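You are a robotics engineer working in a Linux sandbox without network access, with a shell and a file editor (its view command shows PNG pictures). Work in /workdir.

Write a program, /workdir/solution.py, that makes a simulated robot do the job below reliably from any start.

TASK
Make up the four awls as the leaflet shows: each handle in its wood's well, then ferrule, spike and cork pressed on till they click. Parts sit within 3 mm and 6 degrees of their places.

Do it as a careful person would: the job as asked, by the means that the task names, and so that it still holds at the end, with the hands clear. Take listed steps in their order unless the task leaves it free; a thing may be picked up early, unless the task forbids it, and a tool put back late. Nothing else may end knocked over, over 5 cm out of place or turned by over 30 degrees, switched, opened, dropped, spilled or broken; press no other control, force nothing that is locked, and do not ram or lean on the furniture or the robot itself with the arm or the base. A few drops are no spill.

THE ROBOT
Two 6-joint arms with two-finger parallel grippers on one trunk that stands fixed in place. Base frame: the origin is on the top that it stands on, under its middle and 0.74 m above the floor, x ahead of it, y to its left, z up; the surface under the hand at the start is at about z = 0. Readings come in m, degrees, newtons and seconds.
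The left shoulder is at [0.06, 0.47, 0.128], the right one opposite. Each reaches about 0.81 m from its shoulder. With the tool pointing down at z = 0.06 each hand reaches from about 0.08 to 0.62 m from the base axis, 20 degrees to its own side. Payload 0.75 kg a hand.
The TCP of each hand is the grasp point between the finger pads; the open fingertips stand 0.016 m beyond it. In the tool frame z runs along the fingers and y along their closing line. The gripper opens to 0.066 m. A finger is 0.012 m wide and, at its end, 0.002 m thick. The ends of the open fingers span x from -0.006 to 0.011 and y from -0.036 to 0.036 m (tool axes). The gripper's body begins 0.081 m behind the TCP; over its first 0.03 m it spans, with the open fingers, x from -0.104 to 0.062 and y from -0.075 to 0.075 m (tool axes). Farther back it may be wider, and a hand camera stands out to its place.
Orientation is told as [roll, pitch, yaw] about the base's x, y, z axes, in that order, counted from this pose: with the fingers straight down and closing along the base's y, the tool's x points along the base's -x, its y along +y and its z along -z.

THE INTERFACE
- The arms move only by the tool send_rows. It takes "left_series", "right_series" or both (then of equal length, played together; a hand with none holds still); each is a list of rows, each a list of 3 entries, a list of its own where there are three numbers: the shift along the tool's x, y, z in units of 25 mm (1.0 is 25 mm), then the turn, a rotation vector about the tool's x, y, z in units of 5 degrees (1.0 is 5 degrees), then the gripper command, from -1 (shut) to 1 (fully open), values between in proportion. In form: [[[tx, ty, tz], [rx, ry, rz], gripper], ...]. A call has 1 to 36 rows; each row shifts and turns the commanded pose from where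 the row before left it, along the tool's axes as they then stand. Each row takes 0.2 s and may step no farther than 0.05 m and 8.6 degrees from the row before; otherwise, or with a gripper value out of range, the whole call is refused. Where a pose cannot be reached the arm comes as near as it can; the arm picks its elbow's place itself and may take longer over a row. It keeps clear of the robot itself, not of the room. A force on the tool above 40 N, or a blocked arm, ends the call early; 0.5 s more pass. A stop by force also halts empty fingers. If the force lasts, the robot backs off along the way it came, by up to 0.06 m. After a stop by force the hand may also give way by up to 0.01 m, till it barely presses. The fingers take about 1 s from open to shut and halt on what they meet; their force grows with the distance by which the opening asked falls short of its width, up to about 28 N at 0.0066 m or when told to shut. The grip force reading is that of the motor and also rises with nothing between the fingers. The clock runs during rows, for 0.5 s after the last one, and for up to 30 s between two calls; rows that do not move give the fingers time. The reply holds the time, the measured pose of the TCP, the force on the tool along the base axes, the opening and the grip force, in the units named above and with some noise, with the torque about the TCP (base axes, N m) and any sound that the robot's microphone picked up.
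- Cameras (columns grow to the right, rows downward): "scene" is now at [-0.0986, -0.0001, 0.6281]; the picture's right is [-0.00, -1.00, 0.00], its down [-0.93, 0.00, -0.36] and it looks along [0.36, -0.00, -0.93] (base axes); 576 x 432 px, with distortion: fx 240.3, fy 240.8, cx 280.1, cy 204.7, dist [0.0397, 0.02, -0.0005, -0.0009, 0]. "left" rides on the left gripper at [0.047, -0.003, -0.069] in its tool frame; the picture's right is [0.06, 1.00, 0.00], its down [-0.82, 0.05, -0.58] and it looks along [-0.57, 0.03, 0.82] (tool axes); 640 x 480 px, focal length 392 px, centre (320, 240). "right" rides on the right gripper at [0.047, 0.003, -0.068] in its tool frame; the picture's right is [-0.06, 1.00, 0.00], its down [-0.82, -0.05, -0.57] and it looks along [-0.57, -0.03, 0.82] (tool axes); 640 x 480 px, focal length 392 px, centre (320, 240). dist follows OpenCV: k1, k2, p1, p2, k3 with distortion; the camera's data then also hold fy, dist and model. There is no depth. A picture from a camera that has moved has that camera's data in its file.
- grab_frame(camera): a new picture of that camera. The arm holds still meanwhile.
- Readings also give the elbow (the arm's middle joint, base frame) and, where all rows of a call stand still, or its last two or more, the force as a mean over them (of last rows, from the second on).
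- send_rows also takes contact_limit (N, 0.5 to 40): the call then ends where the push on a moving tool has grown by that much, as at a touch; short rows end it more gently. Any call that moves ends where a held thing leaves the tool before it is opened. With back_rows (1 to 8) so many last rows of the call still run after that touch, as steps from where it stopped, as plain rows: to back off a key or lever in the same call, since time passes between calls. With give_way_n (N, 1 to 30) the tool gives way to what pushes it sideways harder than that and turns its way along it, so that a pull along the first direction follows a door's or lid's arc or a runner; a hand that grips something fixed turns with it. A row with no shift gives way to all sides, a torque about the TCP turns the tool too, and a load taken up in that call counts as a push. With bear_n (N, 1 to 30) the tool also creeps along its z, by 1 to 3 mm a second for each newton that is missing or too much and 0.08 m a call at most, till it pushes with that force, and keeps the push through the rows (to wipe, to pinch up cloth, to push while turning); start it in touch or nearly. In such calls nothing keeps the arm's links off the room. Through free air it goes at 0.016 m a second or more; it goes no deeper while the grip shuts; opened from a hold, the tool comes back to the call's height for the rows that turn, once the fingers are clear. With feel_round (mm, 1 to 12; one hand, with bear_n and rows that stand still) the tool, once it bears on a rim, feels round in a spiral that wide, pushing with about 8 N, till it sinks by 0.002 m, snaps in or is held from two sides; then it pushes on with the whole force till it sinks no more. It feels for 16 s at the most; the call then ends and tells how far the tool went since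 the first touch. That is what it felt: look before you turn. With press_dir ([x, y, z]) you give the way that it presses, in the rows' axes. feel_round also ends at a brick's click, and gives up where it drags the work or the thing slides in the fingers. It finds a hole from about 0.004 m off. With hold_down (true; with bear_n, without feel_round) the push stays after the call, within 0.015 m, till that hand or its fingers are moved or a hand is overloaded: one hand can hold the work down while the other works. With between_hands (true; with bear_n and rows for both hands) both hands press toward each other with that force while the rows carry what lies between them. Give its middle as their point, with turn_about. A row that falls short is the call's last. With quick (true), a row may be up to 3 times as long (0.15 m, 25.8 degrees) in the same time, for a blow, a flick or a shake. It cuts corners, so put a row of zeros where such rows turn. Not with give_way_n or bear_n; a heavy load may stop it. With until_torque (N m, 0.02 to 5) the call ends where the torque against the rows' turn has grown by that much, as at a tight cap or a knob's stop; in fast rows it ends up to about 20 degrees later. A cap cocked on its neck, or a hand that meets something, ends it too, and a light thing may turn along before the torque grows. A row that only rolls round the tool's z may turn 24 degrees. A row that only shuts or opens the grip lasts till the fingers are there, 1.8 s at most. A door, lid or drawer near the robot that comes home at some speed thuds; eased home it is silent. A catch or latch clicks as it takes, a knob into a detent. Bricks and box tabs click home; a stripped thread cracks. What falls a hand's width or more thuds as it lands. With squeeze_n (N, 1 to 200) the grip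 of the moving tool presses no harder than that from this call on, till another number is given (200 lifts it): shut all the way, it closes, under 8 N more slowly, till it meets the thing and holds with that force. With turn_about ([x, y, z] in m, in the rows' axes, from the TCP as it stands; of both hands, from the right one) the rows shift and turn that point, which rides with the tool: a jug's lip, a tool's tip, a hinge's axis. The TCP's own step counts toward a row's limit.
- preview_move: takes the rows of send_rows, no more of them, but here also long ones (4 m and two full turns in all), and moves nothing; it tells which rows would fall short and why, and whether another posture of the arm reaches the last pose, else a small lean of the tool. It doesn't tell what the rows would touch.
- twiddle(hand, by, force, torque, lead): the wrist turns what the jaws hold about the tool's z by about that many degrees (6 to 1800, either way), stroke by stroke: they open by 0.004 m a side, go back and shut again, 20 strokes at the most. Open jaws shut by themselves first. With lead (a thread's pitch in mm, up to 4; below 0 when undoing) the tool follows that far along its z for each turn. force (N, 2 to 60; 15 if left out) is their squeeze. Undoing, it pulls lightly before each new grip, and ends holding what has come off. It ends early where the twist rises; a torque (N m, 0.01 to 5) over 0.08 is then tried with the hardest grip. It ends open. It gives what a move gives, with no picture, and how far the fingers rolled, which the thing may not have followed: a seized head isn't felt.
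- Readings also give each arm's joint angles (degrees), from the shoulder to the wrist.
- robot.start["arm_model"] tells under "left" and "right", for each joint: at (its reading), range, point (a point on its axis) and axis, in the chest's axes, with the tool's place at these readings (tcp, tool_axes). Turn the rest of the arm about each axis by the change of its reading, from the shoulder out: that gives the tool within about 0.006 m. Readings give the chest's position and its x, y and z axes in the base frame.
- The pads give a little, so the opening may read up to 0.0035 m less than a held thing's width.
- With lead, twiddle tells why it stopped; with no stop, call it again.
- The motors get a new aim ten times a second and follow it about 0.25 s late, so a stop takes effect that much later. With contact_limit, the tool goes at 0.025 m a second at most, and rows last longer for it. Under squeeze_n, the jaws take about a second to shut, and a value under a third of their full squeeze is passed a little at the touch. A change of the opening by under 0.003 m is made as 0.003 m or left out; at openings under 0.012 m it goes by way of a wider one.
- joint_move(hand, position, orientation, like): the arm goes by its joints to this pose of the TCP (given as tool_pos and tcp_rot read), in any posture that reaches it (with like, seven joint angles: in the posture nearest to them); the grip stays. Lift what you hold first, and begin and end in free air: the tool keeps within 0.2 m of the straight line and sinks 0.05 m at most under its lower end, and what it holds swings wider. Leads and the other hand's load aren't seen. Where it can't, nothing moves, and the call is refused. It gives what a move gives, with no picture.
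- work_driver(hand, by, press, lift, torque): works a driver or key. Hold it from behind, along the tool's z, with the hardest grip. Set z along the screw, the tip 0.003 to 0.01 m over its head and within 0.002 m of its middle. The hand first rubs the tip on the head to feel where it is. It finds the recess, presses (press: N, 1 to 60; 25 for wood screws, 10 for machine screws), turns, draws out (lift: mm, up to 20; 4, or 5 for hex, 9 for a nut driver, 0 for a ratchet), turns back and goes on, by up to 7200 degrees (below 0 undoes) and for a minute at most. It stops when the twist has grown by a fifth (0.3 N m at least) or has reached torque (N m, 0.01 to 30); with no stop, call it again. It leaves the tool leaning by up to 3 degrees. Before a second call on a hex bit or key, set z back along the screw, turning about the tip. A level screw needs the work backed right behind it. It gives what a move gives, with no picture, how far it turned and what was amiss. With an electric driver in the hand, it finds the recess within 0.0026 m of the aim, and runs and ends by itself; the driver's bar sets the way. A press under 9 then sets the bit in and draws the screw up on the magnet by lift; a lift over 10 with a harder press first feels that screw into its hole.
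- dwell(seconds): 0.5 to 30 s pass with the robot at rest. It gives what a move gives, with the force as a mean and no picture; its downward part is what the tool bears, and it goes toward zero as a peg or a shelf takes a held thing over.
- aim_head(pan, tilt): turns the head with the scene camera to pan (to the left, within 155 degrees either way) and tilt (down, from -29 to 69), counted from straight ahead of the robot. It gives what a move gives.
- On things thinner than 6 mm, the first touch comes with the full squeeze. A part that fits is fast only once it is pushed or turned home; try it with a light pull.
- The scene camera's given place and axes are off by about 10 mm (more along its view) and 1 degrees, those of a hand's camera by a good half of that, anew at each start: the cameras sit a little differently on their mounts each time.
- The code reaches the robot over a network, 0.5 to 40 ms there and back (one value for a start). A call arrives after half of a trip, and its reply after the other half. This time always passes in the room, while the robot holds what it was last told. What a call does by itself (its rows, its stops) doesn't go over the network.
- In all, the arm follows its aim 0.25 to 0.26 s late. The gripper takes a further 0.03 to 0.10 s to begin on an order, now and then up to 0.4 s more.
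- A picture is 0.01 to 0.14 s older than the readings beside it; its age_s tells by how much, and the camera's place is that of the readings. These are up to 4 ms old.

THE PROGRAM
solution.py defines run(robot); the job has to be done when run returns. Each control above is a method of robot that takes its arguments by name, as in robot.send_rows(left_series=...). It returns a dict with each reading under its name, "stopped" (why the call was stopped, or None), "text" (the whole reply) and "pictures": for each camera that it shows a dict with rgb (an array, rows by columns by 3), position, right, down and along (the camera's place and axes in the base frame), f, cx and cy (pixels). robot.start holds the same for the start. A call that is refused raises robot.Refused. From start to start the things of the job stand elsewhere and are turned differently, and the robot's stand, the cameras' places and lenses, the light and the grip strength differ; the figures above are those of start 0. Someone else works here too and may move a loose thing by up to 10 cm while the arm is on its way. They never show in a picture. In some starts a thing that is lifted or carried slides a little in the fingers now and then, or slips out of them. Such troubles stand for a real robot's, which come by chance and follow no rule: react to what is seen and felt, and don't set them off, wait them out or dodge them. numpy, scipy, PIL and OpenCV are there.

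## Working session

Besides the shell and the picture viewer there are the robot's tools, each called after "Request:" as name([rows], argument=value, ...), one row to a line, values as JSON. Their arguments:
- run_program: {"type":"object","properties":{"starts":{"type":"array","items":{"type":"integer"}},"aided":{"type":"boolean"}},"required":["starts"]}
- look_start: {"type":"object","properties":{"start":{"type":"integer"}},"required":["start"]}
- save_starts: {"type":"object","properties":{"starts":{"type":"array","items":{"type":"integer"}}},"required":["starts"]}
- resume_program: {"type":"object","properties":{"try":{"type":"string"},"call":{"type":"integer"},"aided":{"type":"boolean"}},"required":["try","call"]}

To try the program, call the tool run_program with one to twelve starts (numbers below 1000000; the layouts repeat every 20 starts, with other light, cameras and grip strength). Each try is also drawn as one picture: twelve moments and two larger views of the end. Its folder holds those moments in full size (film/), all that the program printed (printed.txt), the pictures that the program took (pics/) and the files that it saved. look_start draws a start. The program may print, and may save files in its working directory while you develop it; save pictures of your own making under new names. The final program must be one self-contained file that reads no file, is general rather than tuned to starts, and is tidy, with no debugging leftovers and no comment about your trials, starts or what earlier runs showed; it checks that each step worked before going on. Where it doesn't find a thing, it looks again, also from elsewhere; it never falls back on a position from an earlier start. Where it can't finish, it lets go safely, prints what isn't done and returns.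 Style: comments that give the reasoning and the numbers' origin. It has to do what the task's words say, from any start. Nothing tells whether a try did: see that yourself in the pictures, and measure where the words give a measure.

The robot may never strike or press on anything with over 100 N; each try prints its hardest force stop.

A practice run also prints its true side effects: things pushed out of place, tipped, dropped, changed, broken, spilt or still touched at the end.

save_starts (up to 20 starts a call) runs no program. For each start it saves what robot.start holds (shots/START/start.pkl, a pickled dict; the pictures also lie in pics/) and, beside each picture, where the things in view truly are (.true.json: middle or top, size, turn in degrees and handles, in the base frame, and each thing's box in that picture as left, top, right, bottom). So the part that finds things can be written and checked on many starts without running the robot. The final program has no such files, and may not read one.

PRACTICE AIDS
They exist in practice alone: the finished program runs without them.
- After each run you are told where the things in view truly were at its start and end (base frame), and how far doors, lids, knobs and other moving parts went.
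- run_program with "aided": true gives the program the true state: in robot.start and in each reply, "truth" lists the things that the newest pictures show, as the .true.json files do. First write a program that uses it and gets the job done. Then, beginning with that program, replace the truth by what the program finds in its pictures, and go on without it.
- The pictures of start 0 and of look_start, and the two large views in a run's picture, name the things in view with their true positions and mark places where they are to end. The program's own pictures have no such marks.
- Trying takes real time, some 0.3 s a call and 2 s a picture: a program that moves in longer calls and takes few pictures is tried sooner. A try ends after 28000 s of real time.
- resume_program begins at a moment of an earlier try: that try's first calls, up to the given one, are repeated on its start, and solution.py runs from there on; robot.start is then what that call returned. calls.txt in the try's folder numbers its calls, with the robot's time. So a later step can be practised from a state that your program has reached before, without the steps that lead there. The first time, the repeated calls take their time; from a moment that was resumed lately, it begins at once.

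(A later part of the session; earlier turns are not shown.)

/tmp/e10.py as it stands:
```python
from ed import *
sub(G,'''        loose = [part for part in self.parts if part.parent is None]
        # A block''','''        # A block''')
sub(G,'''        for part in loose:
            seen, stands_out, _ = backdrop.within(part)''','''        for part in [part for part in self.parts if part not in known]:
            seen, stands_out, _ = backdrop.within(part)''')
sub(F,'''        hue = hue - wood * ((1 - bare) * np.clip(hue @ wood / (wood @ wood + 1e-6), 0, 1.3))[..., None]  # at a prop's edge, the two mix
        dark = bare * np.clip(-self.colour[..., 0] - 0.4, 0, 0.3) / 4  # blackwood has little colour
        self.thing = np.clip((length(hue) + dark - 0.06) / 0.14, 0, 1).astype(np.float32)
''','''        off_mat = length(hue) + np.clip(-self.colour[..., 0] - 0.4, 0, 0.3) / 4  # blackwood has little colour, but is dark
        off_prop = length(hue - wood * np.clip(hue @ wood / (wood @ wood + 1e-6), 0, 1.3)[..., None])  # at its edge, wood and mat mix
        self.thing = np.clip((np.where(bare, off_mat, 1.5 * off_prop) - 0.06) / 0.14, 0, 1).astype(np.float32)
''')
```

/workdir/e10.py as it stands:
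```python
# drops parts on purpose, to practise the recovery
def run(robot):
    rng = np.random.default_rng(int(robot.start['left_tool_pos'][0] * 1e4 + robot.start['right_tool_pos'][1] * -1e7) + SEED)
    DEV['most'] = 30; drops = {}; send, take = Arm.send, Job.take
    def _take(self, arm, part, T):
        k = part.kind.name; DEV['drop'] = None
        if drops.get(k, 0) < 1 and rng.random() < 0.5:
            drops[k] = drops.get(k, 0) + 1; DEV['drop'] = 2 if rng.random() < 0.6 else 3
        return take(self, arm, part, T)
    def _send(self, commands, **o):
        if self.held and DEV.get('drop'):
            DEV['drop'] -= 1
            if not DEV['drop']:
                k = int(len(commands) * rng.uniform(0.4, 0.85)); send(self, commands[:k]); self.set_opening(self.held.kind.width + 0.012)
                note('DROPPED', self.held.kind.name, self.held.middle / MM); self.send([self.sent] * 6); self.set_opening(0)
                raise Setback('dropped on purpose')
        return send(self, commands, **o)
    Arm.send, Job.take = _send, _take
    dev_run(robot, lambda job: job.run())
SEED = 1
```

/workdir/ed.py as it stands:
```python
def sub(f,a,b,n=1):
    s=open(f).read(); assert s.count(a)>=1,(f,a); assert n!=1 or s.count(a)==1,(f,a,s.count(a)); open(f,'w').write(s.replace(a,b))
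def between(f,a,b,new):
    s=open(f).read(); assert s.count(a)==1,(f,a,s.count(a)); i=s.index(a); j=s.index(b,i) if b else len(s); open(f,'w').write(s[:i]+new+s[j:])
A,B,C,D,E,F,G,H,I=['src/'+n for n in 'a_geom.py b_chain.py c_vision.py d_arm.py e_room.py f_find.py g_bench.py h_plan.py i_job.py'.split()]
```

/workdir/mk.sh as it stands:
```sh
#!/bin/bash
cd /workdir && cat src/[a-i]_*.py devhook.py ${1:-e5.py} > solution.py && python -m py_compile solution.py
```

```bash
cd /workdir && cat src/e_room.py src/d_arm.py
```

```text
# ---------------------------------------------------------------- obstacles and paths

def edge_points(corners, pairs, spacing):
    return np.vstack([segment(corners[a], corners[b], int(length(corners[a] - corners[b]) / spacing) + 2, 0, 1)[0]
                      for a, b in pairs])


BOX_EDGES = [(a, a + bit) for bit in (1, 2, 4) for a in range(8) if not a & bit]
# The gripper's body, measured in one hand's pictures of the other: a bar that carries the fingers, and a block
# that stands out opposite the camera.
PALM = [Convex(box_corners(*ends) * MM) for ends in (((-35, -75, -151), (32, 75, -77)), ((-106, -25, -151), (0, 25, -88)))]
PALM_POINTS = np.unique(np.vstack([edge_points(box.corners, BOX_EDGES, 0.04) for box in PALM]).round(5), axis=0)
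# A finger as a wedge from its tip to the body; y counts from the pad.
FINGER = Convex(np.array([[x, y, z] for xs, ys, z in (((-3, 9), (0, 2), 16.4), ((-38, 31), (0, 40), -77))
                          for x in xs for y in ys]) * MM)
FINGER_POINTS = np.unique(edge_points(FINGER.corners, [(0, 4), (1, 5), (2, 6), (3, 7)], 0.012).round(5), axis=0)


class Room:
    """Everything that an arm can run into: solids (bodies made of convex pieces) and balls."""

    def __init__(self, arms, fixtures, parts):
        self.arms, self.fixtures, self.parts = arms, fixtures, parts

    @property
    def solids(self):
        return self.fixtures + [part for part in self.parts if not len(part.kind.balls)]

    @staticmethod
    def links(arm, q):
        """Balls along the forearm, at the wrist and round the camera: centres and radii."""
        _, elbow, wrist = arm.chain.frames(q + arm.errors[:6])
        centres = [elbow + (wrist - elbow) * k for k in np.linspace(0, 1, 7)]
        centres += [apply(arm.pose_at(q), p) for p in ([0, 0, -0.16], [0.052, 0, -0.078])]
        return np.stack(centres, -2), np.r_[np.full(8, 0.055), 0.02]

    def robot_balls(self, arm, other_arm=True):
        """The head's mast, the arms' bases and the other arm, as (x, y, z, radius)."""
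        balls = [[0, 0, 0.015, 0.055]] + [[-0.13 * z, 0, z, 0.048] for z in np.arange(0.05, 0.6, 0.04)]
        for other in self.arms:
            balls += [[*other.chain.shoulder[:2], z, radius] for z, radius in ((-0.03, 0.115), (0.05, 0.075), (0.12, 0.08))]
            if other is not arm and other_arm:
                balls += [*np.column_stack(self.links(other, other.q)), [*apply(other.hand.T, [-0.02, 0, -0.08]), 0.14]]
        return np.array(balls)

    def outer_points(self, arm, T, opening, load):
        """Balls on the fingers, the palm (which counts as 3 mm larger) and the load: centres and radii."""
        fingers = np.vstack([(FINGER_POINTS + [0, opening / 2, 0]) * [1, side, 1] for side in (1, -1)])
        own = np.vstack([np.c_[fingers, np.zeros(len(fingers))], np.c_[PALM_POINTS, np.full(len(PALM_POINTS), 3 * MM)], load])
        return apply(T, own[:, :3]), own[:, 3]

    def clearance(self, arm, q, opening, skip=(), landing=False):
        """The least distance between the arm, at each of these angles, and anything but skip. A landing is
        planned ahead: the other arm will have made way, and fingers and load may near the table."""
        T = arm.pose_at(q)
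        balls = np.vstack([self.robot_balls(arm, not landing)]
                          + [part.balls(part.world) for part in self.parts if part not in skip and part is not arm.held])
        load = arm.held.balls(arm.held.T) if arm.held and not landing else np.zeros((0, 4))
        own, links = self.outer_points(arm, T, opening, load), self.links(arm, q)
        points, radii = np.concatenate([own[0], links[0]], 1), np.r_[own[1], links[1]]
        gaps = [(points[..., 2] - radii)[:, 2 * len(FINGER_POINTS) if landing else 0:]]
        # Only what comes near the box round all the points can matter.
        lo, hi = points.min(0).min(0), points.max(0).max(0)
        balls = balls[length(np.clip(balls[:, :3], lo, hi) - balls[:, :3]) < balls[:, 3] + 0.11]
        for body in self.solids:
            for solid in body.shape.solids if body not in skip else []:
                planes = solid.planes @ inverse(body.world)
                if (box_corners(lo, hi) @ planes[:, :3].T + planes[:, 3]).min(0).max() < 0.11:
                    gaps.append((planes[:, :3] @ points.reshape(-1, 3).T + planes[:, 3:]).max(0).reshape(len(q), -1) - radii)
        rounded = slice(len(own[1]) - len(load), None)
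        between = cdist(points[:, rounded].reshape(-1, 3), balls[:, :3]).reshape(*points[:, rounded].shape[:2], len(balls)) - balls[:, 3]
        local = apply(inverse(T), balls[:, :3])
        local[..., 1] = np.abs(local[..., 1])
        gaps += [between.min(2, initial=1) - radii[rounded], FINGER.distance(local - [0, opening / 2, 0]) - balls[:, 3]]
        gaps += [box.distance(local) - balls[:, 3] - 3 * MM for box in PALM]
        return np.min([gap.min(1, initial=1) for gap in gaps], axis=0)

    def route(self, arm, goal):
        """Corners of a path to the goal angles. Swinging the shoulder back lifts the hand nearly straight
        up and is possible in any posture, so paths rise that way, cross over and come down again."""
        def raised(q, angle):
            return q - np.array([0, min(angle * DEG, q[1] - arm.LOW[1]), 0, 0, 0, 0])

        def tightness(corners):
            """By how much the path falls short of 25 mm clearance, and of a height at which it passes over
            any loose thing (0.1 m at most) that has not been seen; near its ends, less will do."""
            q = np.vstack([np.linspace(a, b, int(np.abs(b - a).max() / (1.5 * DEG)) + 2) for a, b in zip(corners, corners[1:])])
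            T, gap = arm.pose_at(q), self.clearance(arm, q, arm.opening)
            points, radii = self.outer_points(arm, T, arm.opening, arm.held.balls(arm.held.T) if arm.held else np.zeros((0, 4)))
            height, tcp = (points[..., 2] - radii).min(1), T[:, :3, 3]
            wanted = np.min([gap[end] + 0.15 * length(tcp - tcp[end]) for end in (0, -1)], axis=0)
            lofty = np.min([height[end] + length((tcp - tcp[end])[:, :2]) for end in (0, -1)], axis=0)
            return max((np.minimum(wanted, 0.025) - gap).max(), (np.minimum(lofty, 0.11) - height).max() / 2)

        rises = sorted(((a, b) for a in (0, 6, 13, 22, 34) for b in (0, 6, 13, 22, 34)), key=sum)
        routes = [[raised(arm.q, a), raised(goal, b)] for a, b in rises]
        drawn_in = [np.r_[q[0], np.radians([-25, 110]), (arm.q[3:] + goal[3:]) / 2] for q in (arm.q, goal)]
        routes += [[raised(arm.q, a), *drawn_in, raised(goal, b)] for a, b in rises if a and b]
        best = None
        for corners in routes:
            corners = [arm.q] + [b for a, b in zip([arm.q, *corners], [*corners, goal]) if np.abs(b - a).max() > 1e-6]
            short = tightness(corners) if len(corners) > 1 else 0
            if best is None or short < best[0] - 1 * MM:
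                best = short, corners[1:]
            if short < 2 * MM:
                break
        if best[0] > 12 * MM:
            raise Setback("there was no free path")
        return best[1]

    def travel(self, arm, goal):
        """Takes the hand to a pose by a free path, after the other arm has made way."""
        for other in self.arms:
            if other is not arm and np.abs(other.q - self.home(other)).max() > 8 * DEG:
                self.park(other)
        arm.correct(None)
        arm.swing(self.route(arm, arm.solve(goal)) or [arm.q])
        arm.get_in_step()

    @staticmethod
    def home(arm):
        """Drawn in before its own shoulder, clear of the other arm's work and of the head's view."""
        return arm.chain.solve(pose(arm.chain.shoulder + [0.2, 0, 0.14], attitude(0, 0)))

    def park(self, arm):
        arm.correct(None)
        arm.swing(self.route(arm, self.home(arm)) or [arm.q])


# ---------------------------------------------------------------- calibration and arm motion

class Calibration:
    """A Kalman filter for what the readings get wrong. Per arm it holds an offset for each joint and
    a small twist of the tool, and then the place and turn of the rack, which is screwed down and so
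    serves as the target in every picture that shows it."""

    # The hand is said to be 2 to 6 degrees off; most of that is in the wrist.
    ARM_DOUBT = np.r_[np.radians([1.2, 0.5, 0.6, 3, 2.5, 2.5]), [0.5 * MM] * 3, [0.35 * DEG] * 3]
    RACK_DOUBT = np.r_[0.02, 0.02, 0.2 * MM, 2 * DEG]
    # What constant offsets leave unexplained in a single posture.
    POSTURE_DOUBT = np.r_[[0.4 * MM] * 3, [0.12 * DEG] * 3]

    def __init__(self):
        self.x = np.r_[np.zeros(26), RACK_HEIGHT, 0]
        self.P = np.diag(np.r_[self.ARM_DOUBT, self.ARM_DOUBT, self.RACK_DOUBT] ** 2)
        self.rack = Body(RACK, np.eye(4))

    def place_rack(self, T):
        self.x[[24, 25, 27]] = *T[:2, 3], azimuth_of(T[:3, 0])
        self.rack.T = pose(self.x[24:27], about(Z, self.x[27]))

    def fix_rack(self):
        """From here on the rack defines the frame, so that what has been found stays where it is."""
        self.P -= self.P[:, 24:] @ np.linalg.solve(self.P[24:, 24:], self.P[24:])

    def update(self, arm, picture, blockers):
        """Fits the rack in a hand's picture and corrects the hand's pose by it. Tells whether the rack was seen."""
        rack, hand = self.rack.T, arm.hand.T
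        arm_to_rack = carry(rack[:3, 3] - hand[:3, 3])
        H = np.zeros((6, 28))
        H[:3, 24:27], H[5, 27] = np.eye(3), 1
        H[:, arm.slot] = -arm_to_rack @ np.c_[arm.chain.jacobian(arm.q + arm.errors[:6], hand[:3, 3]), np.kron(np.eye(2), hand[:3, :3])]
        S = H @ self.P @ H.T + arm_to_rack @ np.diag(self.POSTURE_DOUBT ** 2) @ arm_to_rack.T
        seen, reaches = Body(RACK, rack), (7, 5, 3, 2, 2)
        if np.sqrt(S.diagonal()[:3].max()) > 2 * MM:
            ray = unit(rack[:3, 3] - picture.eye)
            guesses = [nudged(rack, np.r_[ray * depth * MM, 0, 0, yaw * DEG]) for depth in (-15, 0, 15) for yaw in (-4, 0, 4)]
            seen.T, reaches = picture.search(seen, blockers, 70, guesses, blur=4)[1], (14, 10) + reaches
        [quality], C = fit([(picture, seen)], [(seen, rack, np.linalg.inv(S))], blockers, reaches)
        if quality.share < 0.75 or quality.count < 75:
            return False
        K = self.P @ H.T @ np.linalg.inv(S)
        self.x += K @ twist_to(rack, seen.T)
        self.P -= K @ (S - C) @ K.T
        self.rack.T = pose(self.x[24:27], about(Z, self.x[27]))
        # What remains belongs to this posture: the hand takes it up until it next travels.
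        arm.correct(self.rack.T @ inverse(seen.T) @ hand)
        return True


class Arm:
    """One arm. Angles (q) are as the motors read them; poses are where the hand truly is."""

    # The wrist keeps 22 degrees from its singularity. Beyond 76 degrees toward the other shoulder
    # the upper arm meets the trunk, and with the elbow bent by less than 26 the height is unsteady.
    LOW, HIGH = np.radians([[-75.5, -50, 26, -165, 22, -165], [100, 70, 148, 165, 120, 165]])
    STIFFNESS = np.array([43, 265, 227, 78, 37, 10.4])  # the joints are springs; N m per radian, measured in presses
    NIMBLE = [1, 3, 4]  # the shoulder and the wrist's first two joints, which make the small moves
    WIDEST = 0.066

    def __init__(self, robot, side, calibration):
        self.robot, self.side, self.calibration = robot, side, calibration
        self.outward = 1 if side == "left" else -1
        self.slot = slice(0, 12) if side == "left" else slice(12, 24)
        self.chain = Chain(robot.start["arm_model"][side], np.array(robot.start["chest position"]))
        self.hand, self.local, self.corrected, self.held = Body(None, np.eye(4)), np.eye(4), False, None
        self.sighted = set()  # the awls that it has seen in this posture
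        self.grip, self.clicks = 1.0, 0
        # The tool's readings are off by a steady twist of about a millimetre. The sums are for its least-squares
        # estimate, and begin with the weight of a guess of zero.
        self.bias, self.sums = np.zeros(6), np.c_[0.05 * np.eye(3), np.zeros((3, 2))]
        self.take(robot.start)
        self.aim, self.sent = self.chain.forward(self.q), self.q
        self.first = self.read, camera_pose(robot.start["pictures"][side])
        self.camera = Body(None, self.mount, self.hand)

    # ---- where it is

    @property
    def errors(self):
        return self.calibration.x[self.slot]

    @property
    def mount(self):
        """The camera's pose on the tool, as the robot tells it."""
        return inverse(nudged(self.first[0], -self.bias)) @ self.first[1]

    @property
    def tool(self):
        return pose(self.errors[6:9], turn(self.errors[9:])) @ self.local

    def pose_at(self, q):
        return self.chain.forward(q + self.errors[:6]) @ self.tool

    def solve(self, T):
        return self.chain.solve(T @ inverse(self.tool)) - self.errors[:6]

    def spare(self, q):
        """How far the angles are inside their limits; below zero, they are outside."""
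        q = q * [self.outward, 1, 1, 1, 1, 1]
        return np.minimum(q - self.LOW, self.HIGH - q)

    def correct(self, T):
        """Takes T as the hand's true pose in this posture; None goes back to the calibration."""
        self.local, self.corrected, self.sighted = np.eye(4), T is not None, set()
        if self.corrected:
            self.local = inverse(self.pose_at(self.q)) @ T
        self.hand.T = self.pose_at(self.q)

    def take(self, reply):
        R = Rotation.from_euler("xyz", reply[self.side + "_tcp_rot"], degrees=True).as_matrix() @ attitude(0, 0)
        self.read, self.angles = pose(reply[self.side + "_tool_pos"], R), reply[self.side + "_joint angles"]
        self.q = self.chain.solve(nudged(self.read, -self.bias))
        self.opening = reply[self.side + "_opening"]
        self.clicks += "snap" in str(reply.get("heard"))
        self.hand.T, self.hand.shape = self.pose_at(self.q), finger_shape(self.opening)

    def picture(self):
        """Takes a picture. The camera's place is free of the readings' bias, which thus shows as the hand turns."""
        reply = self.robot.grab_frame(camera=self.side)
        shot = reply["pictures"][self.side]
        self.clicks += "snap" in str(reply.get("heard"))
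        turned = np.eye(3) - self.read[:3, :3] @ self.first[0][:3, :3].T
        miss = twist_to(camera_pose(shot) @ inverse(self.first[1]) @ self.first[0], self.read)
        self.sums += turned.T @ np.c_[turned, miss[:3], miss[3:]]
        self.bias = np.linalg.solve(self.sums[:, :3], self.sums[:, 3:]).T.ravel()
        self.q = self.chain.solve(camera_pose(shot) @ inverse(self.mount))  # the joints creep between calls
        self.hand.T = self.pose_at(self.q)
        return Picture(shot, self.camera)

    def find_fingers(self, picture):
        """Shifts the camera on its mount until the fingers are where the picture shows them."""
        fingers = Body(self.hand.shape, self.hand.T)
        self.camera.T = self.mount
        ray = unit(fingers.T[:3, 3] - picture.eye)
        seen = picture.search(fingers, [], 110, [shifted(fingers.T, ray * k * MM) for k in range(-30, 31, 2)], blur=3)[1]
        self.camera.world = self.hand.T @ inverse(seen) @ self.camera.world
        [quality], _ = fit([(picture, self.hand)], [(self.camera, self.hand.T @ self.mount, spread(6, 0.4))], [], (8, 5, 3, 2, 2))
        return quality.share > 0.8

    # ---- how it moves

    def send(self, commands, **options):
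        """One row for each set of commanded angles. A stop or a row that falls short is a setback."""
        for first in range(0, len(commands), 36):
            rows, aim = [], self.aim
            for T in self.chain.forward(np.array(commands[first:first + 36])):
                step = (twist_to(aim, T).reshape(2, 3) @ aim[:3, :3] / [[0.025], [5 * DEG]]).round(7)
                rows.append([*step.tolist(), self.grip])
                aim = T
            reply = self.robot.send_rows(**{self.side + "_series": rows}, **options)
            self.take(reply)
            if reply["stopped"] or "out of reach" in reply["text"]:
                self.aim, self.sent = self.chain.forward(self.q), self.q
                raise Setback(reply["stopped"] or "a pose was out of reach")
            self.aim = aim
        self.sent = commands[-1]

    @staticmethod
    def band(q):
        """The middle and half the width of the band of commands within which friction keeps the joints at these angles.
        Shoulder and elbow sag under the arm's weight. The figures (degrees) are a least-squares fit to small moves in many postures."""
        sag = 0.14 + 1.04 * np.sin(q[1]) + 0.65 * np.sin(q[1] + q[2])
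        return q - np.radians([0, sag, 0.29, 0, 0, 0]), np.radians([0.1, 0.44 + 0.53 * abs(sag), 0.35, 0.07, 0.15, 0.19])

    def follow(self, path, fine=False):
        """Goes through these angles. Each joint's command keeps to the band's edge while the joint moves, and
        for two more rows as it lags. Then it returns to the middle, where the joint does not creep on."""
        path = np.array([self.q, *path] + [path[-1]] * 3)
        steps = np.diff(path, axis=0)
        moving = np.sign(steps) * (np.abs(steps) > 0.004 * DEG)
        way = moving.copy()
        for lag in (1, 2):
            way[lag:] = np.where(way[lag:], way[lag:], moving[:-lag])
        middle, half = np.swapaxes([self.band(q) for q in path[1:]], 0, 1)
        commands = middle + way * half
        if fine:  # the robot ignores steps of about a millimetre, unless the tool also turns a little
            commands[-3::-2, 5] -= 1 * DEG
        self.send(commands)

    def swing(self, corners):
        """Straight lines in joint space, in rows of at most 30 mm and 6 degrees, halting at each corner."""
        path = []
        for a, b in zip([self.q, *corners], corners):
            T = self.chain.forward(np.linspace(a, b, 21))
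            steps = np.array([length(twist_to(A, B).reshape(2, 3)) for A, B in zip(T, T[1:])])
            rows = int(20 * (steps / [0.03, 6 * DEG]).max()) + 2
            path += [*np.linspace(a, b, rows + 1)[1:], b]
        self.follow(path[:-1])

    def slide(self, goal, step=0.008):
        """A straight line to a pose, or by a shift."""
        begin = self.hand.T
        twist = np.r_[goal, 0, 0, 0] if np.ndim(goal) == 1 else twist_to(begin, goal)
        rows = int(max(length(twist[:3]) / step, length(twist[3:]) / (4 * DEG))) + 2
        path = self.solve(np.array([nudged(begin, twist * k / rows) for k in range(1, rows + 1)]))
        if self.spare(path[-1]).min() < min(-8 * DEG, self.spare(self.q).min() - 2 * DEG):
            raise Setback("a pose was beyond the joints' limits")
        before = self.q  #D
        self.follow(path, fine=True)
        note('slid', twist_to(self.chain.forward(path[-1]), self.chain.forward(self.q)) * TW, (self.q - path[-1]) / DEG * 10, (path[-1] - before) / DEG)  #D

    def trim(self, point, goal):
        """Takes a point that rides with the hand to a goal nearby. The wrist's first two joints line it up, then the
        shoulder moves alone: these have little play, and friction holds the others."""
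        J = self.chain.jacobian(self.q + self.errors[:6], point)[:3]
        wrist, shoulder = np.zeros((2, 6))
        shoulder[1], *wrist[3:5] = np.linalg.solve(J[:, self.NIMBLE], goal - point)
        shares = np.linspace(0, 1, 3 + int(length(J @ shoulder) / 0.003))[:, None]
        self.follow([self.q + wrist / 2, self.q + wrist, *(self.q + wrist + shoulder * shares)], fine=True)

    def feel_down(self, point, spot):
        """Lowers a point that rides with the hand to a spot, in steps so short that it presses with only some 4 N if it lands
        on something first. Tells whether it did."""
        grip, stalls = apply(inverse(self.hand.T), point), 0
        while point[2] > spot[2] + 1 * MM and stalls < 2:
            self.trim(point, np.r_[spot[:2], point[2] - 3.5 * MM])
            before, point = point, apply(self.hand.T, grip)
            stalls += before[2] - point[2] < 1.5 * MM
            note('felt', (point - spot) / MM, self.robot.last[self.side + '_force'])  #D
        return stalls == 2

    def press(self, point, force, depth):
        """Pushes down with a point that rides with the hand, 3 N more at each step. Sideways drift is steered against. It ends
        at a click, after sinking by depth, or on sliding off. Tells whether it was borne up to the full force instead."""
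        clicks, grip = self.clicks, apply(inverse(self.hand.T), point)
        rock = np.r_[np.zeros(5), 1.5 * DEG]  # makes the robot take small steps, as in follow
        middle, half = self.band(self.q)
        self.sent = middle - half * np.sign(self.chain.jacobian(self.q, point)[2]) * [0, 1, 1, 0, 1, 0]
        borne = False
        with suppress(Setback):  # the robot stops by itself at 40 N, or if the part gets away from the fingers
            for _ in range(round(force / 3)):
                now = apply(self.hand.T, grip)
                J = self.chain.jacobian(self.q + self.errors[:6], now)[:3]
                step = J.T @ (-3 * UP) / self.STIFFNESS
                step[self.NIMBLE] += 0.7 * np.linalg.solve(J[:, self.NIMBLE], (point - now) * [1, 1, 0])
                self.send([self.sent + step / 2 + rock, self.sent + step, self.sent + step + rock, self.sent + step])
                note('press', 3 * (_ + 1), (apply(self.hand.T, grip) - point) / MM, self.robot.last[self.side + '_force'], self.opening, self.clicks > clicks)  #D
                moved = apply(self.hand.T, grip) - point
                borne = self.clicks == clicks and -moved[2] < depth and length(moved[:2]) < 2.5 * MM
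                if not borne:
                    break
            self.relax()
        return borne

    def relax(self):
        """Takes the push off whatever the hand bears on."""
        self.send(np.linspace(self.sent, self.band(self.q)[0], 5)[1:])

    def set_opening(self, width, wait=True):
        self.grip = float(np.clip(2 * width / self.WIDEST - 1, -1, 1))
        if wait:
            self.send([self.sent] * 3)

    def get_in_step(self):
        """Rows count from the commanded pose, which is not told and strays over long moves; a joint move sets it to a known one."""
        sent = self.band(self.q)[0]
        aim = self.chain.forward(sent)
        told = nudged(aim, self.bias)
        angles = Rotation.from_matrix(told[:3, :3] @ attitude(0, 0)).as_euler("xyz", degrees=True)
        with suppress(self.robot.Refused):  # then nothing has changed
            self.take(self.robot.joint_move(hand=self.side, position=told[:3, 3].tolist(), orientation=angles.tolist(), like=self.angles))
            self.sent, self.aim = sent, aim
```

```bash
cd /workdir && sed -i 's/^SEED = .*/SEED = 2/' e10.py && ./mk.sh e10.py
```

```text
(no output)
```

Request:
run_program(starts=[18,19,33,34,21,23,25,27], aided=true)

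```text
start 18: the program ran to its end; ended at 2001 s after 1006 calls; force stops 2, the hardest at 40 N; side effects: none; picture: runs/040_start18/film.png
truly, at the start (base frame, m): blackwood handle middle [0.418, 0.41, 0.04], turned 47.0 degrees; boxwood handle middle [0.273, 0.134, 0.04], turned 165.0 degrees; padauk handle middle [0.204, 0.238, 0.04], turned -168.0 degrees; purpleheart handle middle [0.135, 0.082, 0.04], turned -154.0 degrees; brass ferrule middle [0.39, 0.254, 0.007], turned 65.0 degrees; steel spike middle [0.314, -0.239, 0.052], turned 108.0 degrees; cork guard middle [0.253, 0.215, 0.008], turned -89.0 degrees; brass ferrule middle [0.404, 0.361, 0.007], turned -83.0 degrees; steel spike middle [0.326, -0.277, 0.052], turned 108.0 degrees; cork guard middle [0.541, -0.355, 0.008], turned -1.0 degrees; brass ferrule middle [0.328, 0.286, 0.007], turned -19.0 degrees; steel spike middle [0.339, -0.315, 0.052], turned 108.0 degrees; cork guard middle [0.228, 0.008, 0.008], turned -39.0 degrees; brass ferrule middle [0.233, -0.245, 0.007], turned 139.0 degrees; steel spike middle [0.352, -0.352, 0.052], turned 108.0 degrees; cork guard middle [0.099, -0.091, 0.008], turned 11.0 degrees
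truly, at the end (base frame, m): blackwood handle middle [0.368, 0.086, 0.05], turned -111.0 degrees; boxwood handle middle [0.368, 0.022, 0.05], turned 169.0 degrees; padauk handle middle [0.368, -0.042, 0.05], turned -163.0 degrees; purpleheart handle middle [0.368, -0.106, 0.05], turned -108.0 degrees; brass ferrule middle [0.368, -0.042, 0.083], turned 49.0 degrees; steel spike middle [0.368, -0.042, 0.112], turned 121.0 degrees; cork guard middle [0.368, -0.042, 0.153], turned -44.0 degrees; brass ferrule middle [0.369, 0.086, 0.083], turned -137.0 degrees; steel spike middle [0.368, 0.022, 0.112], turned 102.0 degrees; cork guard middle [0.368, 0.086, 0.153], turned -161.0 degrees; brass ferrule middle [0.368, 0.022, 0.083], turned -42.0 degrees; steel spike middle [0.368, 0.086, 0.112], turned 133.0 degrees; cork guard middle [0.368, 0.022, 0.153], turned -148.0 degrees; brass ferrule middle [0.368, -0.106, 0.083], turned 57.0 degrees; cork guard middle [0.368, -0.106, 0.153], turned -58.0 degrees; star knob middle [0.33, -0.62, 0.012], turned 90.0 degrees

start 19: the program ran to its end; ended at 2578 s after 1326 calls; force stops 0; side effects: none; picture: runs/040_start19/film.png
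truly, at the start (base frame, m): blackwood handle middle [0.356, 0.257, 0.04], turned 10.0 degrees; boxwood handle middle [0.111, 0.132, 0.04], turned 124.0 degrees; padauk handle middle [0.204, 0.366, 0.04], turned 63.0 degrees; purpleheart handle middle [0.146, 0.058, 0.04], turned 66.0 degrees; brass ferrule middle [0.053, 0.321, 0.007], turned 164.0 degrees; steel spike middle [0.367, -0.04, 0.052], turned 57.0 degrees; cork guard middle [0.084, -0.21, 0.008], turned 26.0 degrees; brass ferrule middle [0.141, -0.154, 0.007], turned 62.0 degrees; steel spike middle [0.345, -0.074, 0.052], turned 57.0 degrees; cork guard middle [0.351, 0.149, 0.008], turned -44.0 degrees; brass ferrule middle [0.372, 0.106, 0.007], turned 160.0 degrees; steel spike middle [0.324, -0.107, 0.052], turned 57.0 degrees; cork guard middle [0.033, -0.291, 0.008], turned 41.0 degrees; brass ferrule middle [0.343, -0.218, 0.007], turned -179.0 degrees; steel spike middle [0.302, -0.141, 0.052], turned 57.0 degrees; cork guard middle [0.187, -0.096, 0.008], turned 167.0 degrees
truly, at the end (base frame, m): blackwood handle middle [0.268, 0.186, 0.05], turned 5.0 degrees; boxwood handle middle [0.268, 0.123, 0.05], turned 60.0 degrees; padauk handle middle [0.178, 0.432, 0.015], turned -2.0 degrees; purpleheart handle middle [0.268, -0.005, 0.05], turned 147.0 degrees; brass ferrule middle [0.268, 0.186, 0.083], turned 105.0 degrees; steel spike middle [0.268, 0.186, 0.112], turned 90.0 degrees; cork guard middle [0.057, -0.01, 0.012], turned 122.0 degrees; brass ferrule middle [0.268, -0.005, 0.083], turned -5.0 degrees; steel spike middle [0.288, 0.452, 0.002], turned 88.0 degrees; cork guard middle [0.351, 0.149, 0.008], turned -44.0 degrees; brass ferrule middle [0.268, 0.123, 0.083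], turned -106.0 degrees; steel spike middle [0.322, -0.103, 0.052], turned 59.0 degrees; cork guard middle [0.268, 0.186, 0.153], turned -85.0 degrees; brass ferrule middle [0.333, -0.217, 0.007], turned -180.0 degrees; steel spike middle [0.302, -0.138, 0.052], turned 59.0 degrees; cork guard middle [0.187, -0.096, 0.008], turned 167.0 degrees

start 33: the program ran to its end; ended at 3391 s after 1528 calls; force stops 1, the hardest at 40 N; side effects: none; picture: runs/040_start33/film.png
truly, at the start (base frame, m): blackwood handle middle [0.132, 0.093, 0.04], turned -131.0 degrees; boxwood handle middle [0.364, -0.016, 0.04], turned -21.0 degrees; padauk handle middle [0.195, 0.157, 0.04], turned 37.0 degrees; purpleheart handle middle [0.264, 0.296, 0.04], turned 110.0 degrees; brass ferrule middle [0.179, -0.127, 0.007], turned -154.0 degrees; steel spike middle [0.244, -0.205, 0.052], turned 89.0 degrees; cork guard middle [0.153, 0.008, 0.008], turned -4.0 degrees; brass ferrule middle [0.355, 0.105, 0.007], turned -92.0 degrees; steel spike middle [0.243, -0.245, 0.052], turned 89.0 degrees; cork guard middle [0.346, -0.088, 0.008], turned 8.0 degrees; brass ferrule middle [0.092, 0.192, 0.007], turned 12.0 degrees; steel spike middle [0.243, -0.285, 0.052], turned 89.0 degrees; cork guard middle [0.145, -0.339, 0.008], turned -135.0 degrees; brass ferrule middle [0.336, -0.139, 0.007], turned -30.0 degrees; steel spike middle [0.242, -0.325, 0.052], turned 89.0 degrees; cork guard middle [0.14, -0.041, 0.008], turned 132.0 degrees
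truly, at the end (base frame, m): blackwood handle middle [0.268, 0.086, 0.05], turned -64.0 degrees; boxwood handle middle [0.268, 0.022, 0.05], turned 2.0 degrees; padauk handle middle [0.281, -0.06, 0.05], turned 39.0 degrees; purpleheart handle middle [0.268, -0.106, 0.05], turned 84.0 degrees; brass ferrule middle [0.268, 0.022, 0.083], turned 109.0 degrees; steel spike middle [0.36, -0.162, 0.002], turned -147.0 degrees; cork guard middle [0.268, 0.086, 0.153], turned 29.0 degrees; brass ferrule middle [0.268, 0.086, 0.083], turned -118.0 degrees; steel spike middle [0.268, -0.106, 0.112], turned 30.0 degrees; cork guard middle [0.268, 0.022, 0.153], turned -48.0 degrees; brass ferrule middle [0.099, 0.197, 0.007], turned 13.0 degrees; steel spike middle [0.268, 0.022, 0.112], turned 72.0 degrees; cork guard middle [0.138, -0.352, 0.008], turned -62.0 degrees; brass ferrule middle [0.268, -0.106, 0.083], turned -131.0 degrees; steel spike middle [0.268, 0.086, 0.112], turned 72.0 degrees; cork guard middle [0.268, -0.106, 0.153], turned -27.0 degrees

start 34: the program ran to its end; ended at 2495 s after 1254 calls; force stops 1, the hardest at 40 N; side effects: none; picture: runs/040_start34/film.png
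truly, at the start (base frame, m): blackwood handle middle [0.318, 0.258, 0.04], turned 23.0 degrees; boxwood handle middle [0.452, -0.081, 0.04], turned 9.0 degrees; padauk handle middle [0.384, 0.182, 0.04], turned -139.0 degrees; purpleheart handle middle [0.284, 0.419, 0.04], turned 128.0 degrees; brass ferrule middle [0.426, -0.018, 0.007], turned 155.0 degrees; steel spike middle [0.328, -0.255, 0.052], turned 60.0 degrees; cork guard middle [0.137, -0.123, 0.008], turned -175.0 degrees; brass ferrule middle [0.445, 0.06, 0.007], turned -117.0 degrees; steel spike middle [0.308, -0.289, 0.052], turned 60.0 degrees; cork guard middle [0.492, -0.193, 0.008], turned -19.0 degrees; brass ferrule middle [0.16, 0.096, 0.007], turned -131.0 degrees; steel spike middle [0.288, -0.324, 0.052], turned 60.0 degrees; cork guard middle [0.469, -0.132, 0.008], turned -29.0 degrees; brass ferrule middle [0.483, 0.133, 0.007], turned 49.0 degrees; steel spike middle [0.268, -0.358, 0.052], turned 60.0 degrees; cork guard middle [0.555, -0.385, 0.008], turned 123.0 degrees
truly, at the end (base frame, m): blackwood handle middle [0.368, 0.086, 0.05], turned -143.0 degrees; boxwood handle middle [0.368, 0.022, 0.05], turned 28.0 degrees; padauk handle middle [0.368, -0.041, 0.05], turned -156.0 degrees; purpleheart handle middle [0.368, -0.106, 0.05], turned 32.0 degrees; brass ferrule middle [0.368, 0.022, 0.083], turned 94.0 degrees; steel spike middle [0.368, 0.022, 0.112], turned 148.0 degrees; cork guard middle [0.368, -0.041, 0.153], turned 161.0 degrees; brass ferrule middle [0.368, 0.086, 0.083], turned 128.0 degrees; steel spike middle [0.368, -0.041, 0.112], turned 99.0 degrees; cork guard middle [0.368, -0.106, 0.153], turned 150.0 degrees; brass ferrule middle [0.368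, -0.105, 0.083], turned -177.0 degrees; steel spike middle [0.368, -0.106, 0.112], turned 87.0 degrees; cork guard middle [0.368, 0.086, 0.153], turned 134.0 degrees; brass ferrule middle [0.368, -0.041, 0.083], turned 35.0 degrees; steel spike middle [0.368, 0.086, 0.112], turned 45.0 degrees; cork guard middle [0.368, 0.022, 0.153], turned -91.0 degrees

start 21: the program ran to its end; ended at 2045 s after 1028 calls; force stops 0; side effects: awl spike is still touched; picture: runs/040_start21/film.png
truly, at the start (base frame, m): blackwood handle middle [0.303, 0.178, 0.04], turned 8.0 degrees; boxwood handle middle [0.272, 0.427, 0.04], turned 12.0 degrees; padauk handle middle [0.345, 0.424, 0.04], turned -37.0 degrees; purpleheart handle middle [0.249, 0.162, 0.04], turned -71.0 degrees; brass ferrule middle [0.198, 0.368, 0.007], turned 109.0 degrees; steel spike middle [0.504, -0.147, 0.052], turned 105.0 degrees; cork guard middle [0.179, -0.186, 0.008], turned 81.0 degrees; brass ferrule middle [0.21, 0.243, 0.007], turned -88.0 degrees; steel spike middle [0.515, -0.186, 0.052], turned 105.0 degrees; cork guard middle [0.232, -0.266, 0.008], turned -30.0 degrees; brass ferrule middle [0.407, 0.339, 0.007], turned -90.0 degrees; steel spike middle [0.525, -0.225, 0.052], turned 105.0 degrees; cork guard middle [0.35, -0.106, 0.008], turned -110.0 degrees; brass ferrule middle [0.177, 0.284, 0.007], turned -147.0 degrees; steel spike middle [0.536, -0.263, 0.052], turned 105.0 degrees; cork guard middle [0.274, -0.109, 0.008], turned -7.0 degrees
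truly, at the end (base frame, m): blackwood handle middle [0.368, 0.186, 0.05], turned 13.0 degrees; boxwood handle middle [0.368, 0.122, 0.05], turned -49.0 degrees; padauk handle middle [0.368, 0.058, 0.05], turned -85.0 degrees; purpleheart handle middle [0.368, -0.006, 0.05], turned -64.0 degrees; brass ferrule middle [0.368, 0.186, 0.083], turned 103.0 degrees; steel spike middle [0.368, 0.186, 0.112], turned 180.0 degrees; cork guard middle [0.368, 0.122, 0.153], turned -92.0 degrees; brass ferrule middle [0.368, 0.122, 0.083], turned -78.0 degrees; steel spike middle [0.368, 0.058, 0.112], turned 111.0 degrees; cork guard middle [0.368, 0.186, 0.153], turned -109.0 degrees; brass ferrule middle [0.368, -0.006, 0.083], turned -127.0 degrees; steel spike middle [0.21, -0.007, 0.042], turned -102.0 degrees; cork guard middle [0.368, 0.058, 0.153], turned -70.0 degrees; brass ferrule middle [0.368, 0.058, 0.083], turned -78.0 degrees; steel spike middle [0.368, 0.122, 0.112], turned 111.0 degrees; cork guard middle [0.294, -0.056, 0.008], turned -47.0 degrees

start 23: the program ran to its end; ended at 2819 s after 1326 calls; force stops 0; side effects: none; picture: runs/040_start23/film.png
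truly, at the start (base frame, m): blackwood handle middle [0.253, 0.304, 0.04], turned -85.0 degrees; boxwood handle middle [0.363, 0.345, 0.04], turned 106.0 degrees; padauk handle middle [0.276, 0.431, 0.04], turned 152.0 degrees; purpleheart handle middle [0.335, 0.027, 0.04], turned -20.0 degrees; brass ferrule middle [0.338, 0.184, 0.007], turned -117.0 degrees; steel spike middle [0.375, -0.125, 0.052], turned 77.0 degrees; cork guard middle [0.238, -0.122, 0.008], turned -145.0 degrees; brass ferrule middle [0.333, 0.425, 0.007], turned 161.0 degrees; steel spike middle [0.366, -0.164, 0.052], turned 77.0 degrees; cork guard middle [0.129, 0.092, 0.008], turned -71.0 degrees; brass ferrule middle [0.147, -0.017, 0.007], turned 58.0 degrees; steel spike middle [0.357, -0.203, 0.052], turned 77.0 degrees; cork guard middle [0.371, -0.066, 0.008], turned -143.0 degrees; brass ferrule middle [0.029, 0.229, 0.007], turned 56.0 degrees; steel spike middle [0.348, -0.242, 0.052], turned 77.0 degrees; cork guard middle [0.179, -0.277, 0.008], turned -81.0 degrees
truly, at the end (base frame, m): blackwood handle middle [0.268, 0.186, 0.05], turned 15.0 degrees; boxwood handle middle [0.268, 0.122, 0.05], turned 97.0 degrees; padauk handle middle [0.268, 0.058, 0.05], turned 103.0 degrees; purpleheart handle middle [0.268, -0.006, 0.05], turned -30.0 degrees; brass ferrule middle [0.268, -0.006, 0.083], turned -26.0 degrees; steel spike middle [0.439, -0.125, 0.002], turned 10.0 degrees; cork guard middle [0.268, 0.186, 0.153], turned -83.0 degrees; brass ferrule middle [0.293, 0.177, 0.039], turned 129.0 degrees; steel spike middle [0.268, -0.006, 0.112], turned 109.0 degrees; cork guard middle [0.039, -0.041, 0.012], turned 45.0 degrees; brass ferrule middle [0.268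, 0.058, 0.083], turned -21.0 degrees; cork guard middle [0.268, -0.006, 0.153], turned -39.0 degrees; brass ferrule middle [0.268, 0.186, 0.083], turned 24.0 degrees; cork guard middle [0.268, 0.058, 0.153], turned -92.0 degrees; star knob middle [0.23, -0.52, 0.012], turned 90.0 degrees; padauk segment middle [0.225, -0.625, 0.011], turned -93.0 degrees

start 25: the program ran to its end; ended at 2355 s after 1205 calls; force stops 0; side effects: none; picture: runs/040_start25/film.png
truly, at the start (base frame, m): blackwood handle middle [0.187, 0.273, 0.04], turned -124.0 degrees; boxwood handle middle [0.231, 0.01, 0.04], turned -136.0 degrees; padauk handle middle [0.446, 0.432, 0.04], turned 145.0 degrees; purpleheart handle middle [0.393, 0.293, 0.04], turned -149.0 degrees; brass ferrule middle [0.464, 0.246, 0.007], turned 140.0 degrees; steel spike middle [0.417, -0.28, 0.052], turned 93.0 degrees; cork guard middle [0.11, -0.152, 0.008], turned -109.0 degrees; brass ferrule middle [0.363, 0.225, 0.007], turned -56.0 degrees; steel spike middle [0.419, -0.32, 0.052], turned 93.0 degrees; cork guard middle [0.482, -0.086, 0.008], turned -27.0 degrees; brass ferrule middle [0.278, 0.127, 0.007], turned -18.0 degrees; steel spike middle [0.421, -0.36, 0.052], turned 93.0 degrees; cork guard middle [0.316, -0.2, 0.008], turned 135.0 degrees; brass ferrule middle [0.438, 0.03, 0.007], turned 92.0 degrees; steel spike middle [0.422, -0.4, 0.052], turned 93.0 degrees; cork guard middle [0.263, -0.257, 0.008], turned 74.0 degrees
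truly, at the end (base frame, m): blackwood handle middle [0.368, 0.086, 0.05], turned -113.0 degrees; boxwood handle middle [0.368, 0.022, 0.05], turned -125.0 degrees; padauk handle middle [0.368, -0.042, 0.05], turned 91.0 degrees; purpleheart handle middle [0.368, -0.106, 0.05], turned -69.0 degrees; brass ferrule middle [0.368, -0.042, 0.083], turned 111.0 degrees; steel spike middle [0.368, -0.042, 0.112], turned 70.0 degrees; cork guard middle [0.368, -0.106, 0.153], turned -41.0 degrees; brass ferrule middle [0.368, 0.086, 0.083], turned -64.0 degrees; steel spike middle [0.368, 0.022, 0.112], turned 72.0 degrees; cork guard middle [0.368, 0.086, 0.153], turned 80.0 degrees; brass ferrule middle [0.368, 0.022, 0.083], turned -47.0 degrees; steel spike middle [0.368, -0.106, 0.112], turned 155.0 degrees; cork guard middle [0.368, -0.042, 0.153], turned -97.0 degrees; brass ferrule middle [0.368, -0.106, 0.083], turned 82.0 degrees; steel spike middle [0.368, 0.086, 0.112], turned 111.0 degrees; cork guard middle [0.368, 0.022, 0.153], turned -161.0 degrees

start 27: the program ran to its end; ended at 1972 s after 992 calls; force stops 1, the hardest at 40 N; side effects: none; picture: runs/040_start27/film.png
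truly, at the start (base frame, m): blackwood handle middle [0.106, 0.21, 0.04], turned 97.0 degrees; boxwood handle middle [0.233, 0.41, 0.04], turned -36.0 degrees; padauk handle middle [0.358, 0.32, 0.04], turned -109.0 degrees; purpleheart handle middle [0.258, 0.346, 0.04], turned 37.0 degrees; brass ferrule middle [0.182, 0.078, 0.007], turned -108.0 degrees; steel spike middle [0.371, -0.07, 0.052], turned 65.0 degrees; cork guard middle [0.325, -0.313, 0.008], turned 98.0 degrees; brass ferrule middle [0.053, 0.21, 0.007], turned 64.0 degrees; steel spike middle [0.354, -0.106, 0.052], turned 65.0 degrees; cork guard middle [0.282, -0.25, 0.008], turned 30.0 degrees; brass ferrule middle [0.049, 0.064, 0.007], turned 168.0 degrees; steel spike middle [0.337, -0.143, 0.052], turned 65.0 degrees; cork guard middle [0.332, -0.001, 0.008], turned -39.0 degrees; brass ferrule middle [0.391, 0.17, 0.007], turned 4.0 degrees; steel spike middle [0.32, -0.179, 0.052], turned 65.0 degrees; cork guard middle [0.35, -0.242, 0.008], turned -141.0 degrees
truly, at the end (base frame, m): blackwood handle middle [0.268, 0.236, 0.05], turned 168.0 degrees; boxwood handle middle [0.268, 0.172, 0.05], turned -88.0 degrees; padauk handle middle [0.268, 0.108, 0.05], turned -33.0 degrees; purpleheart handle middle [0.268, 0.044, 0.05], turned 15.0 degrees; brass ferrule middle [0.268, 0.236, 0.083], turned 23.0 degrees; steel spike middle [0.182, 0.22, 0.002], turned 47.0 degrees; cork guard middle [0.268, 0.108, 0.153], turned -49.0 degrees; brass ferrule middle [0.268, 0.172, 0.083], turned -3.0 degrees; steel spike middle [0.268, 0.236, 0.112], turned 22.0 degrees; cork guard middle [0.289, -0.217, 0.008], turned 126.0 degrees; brass ferrule middle [0.268, 0.108, 0.083], turned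 129.0 degrees; steel spike middle [0.268, 0.172, 0.112], turned 106.0 degrees; cork guard middle [0.268, 0.172, 0.153], turned 37.0 degrees; brass ferrule middle [0.268, 0.044, 0.083], turned 33.0 degrees; steel spike middle [0.268, 0.108, 0.112], turned 80.0 degrees; cork guard middle [0.268, 0.236, 0.153], turned 37.0 degrees
```

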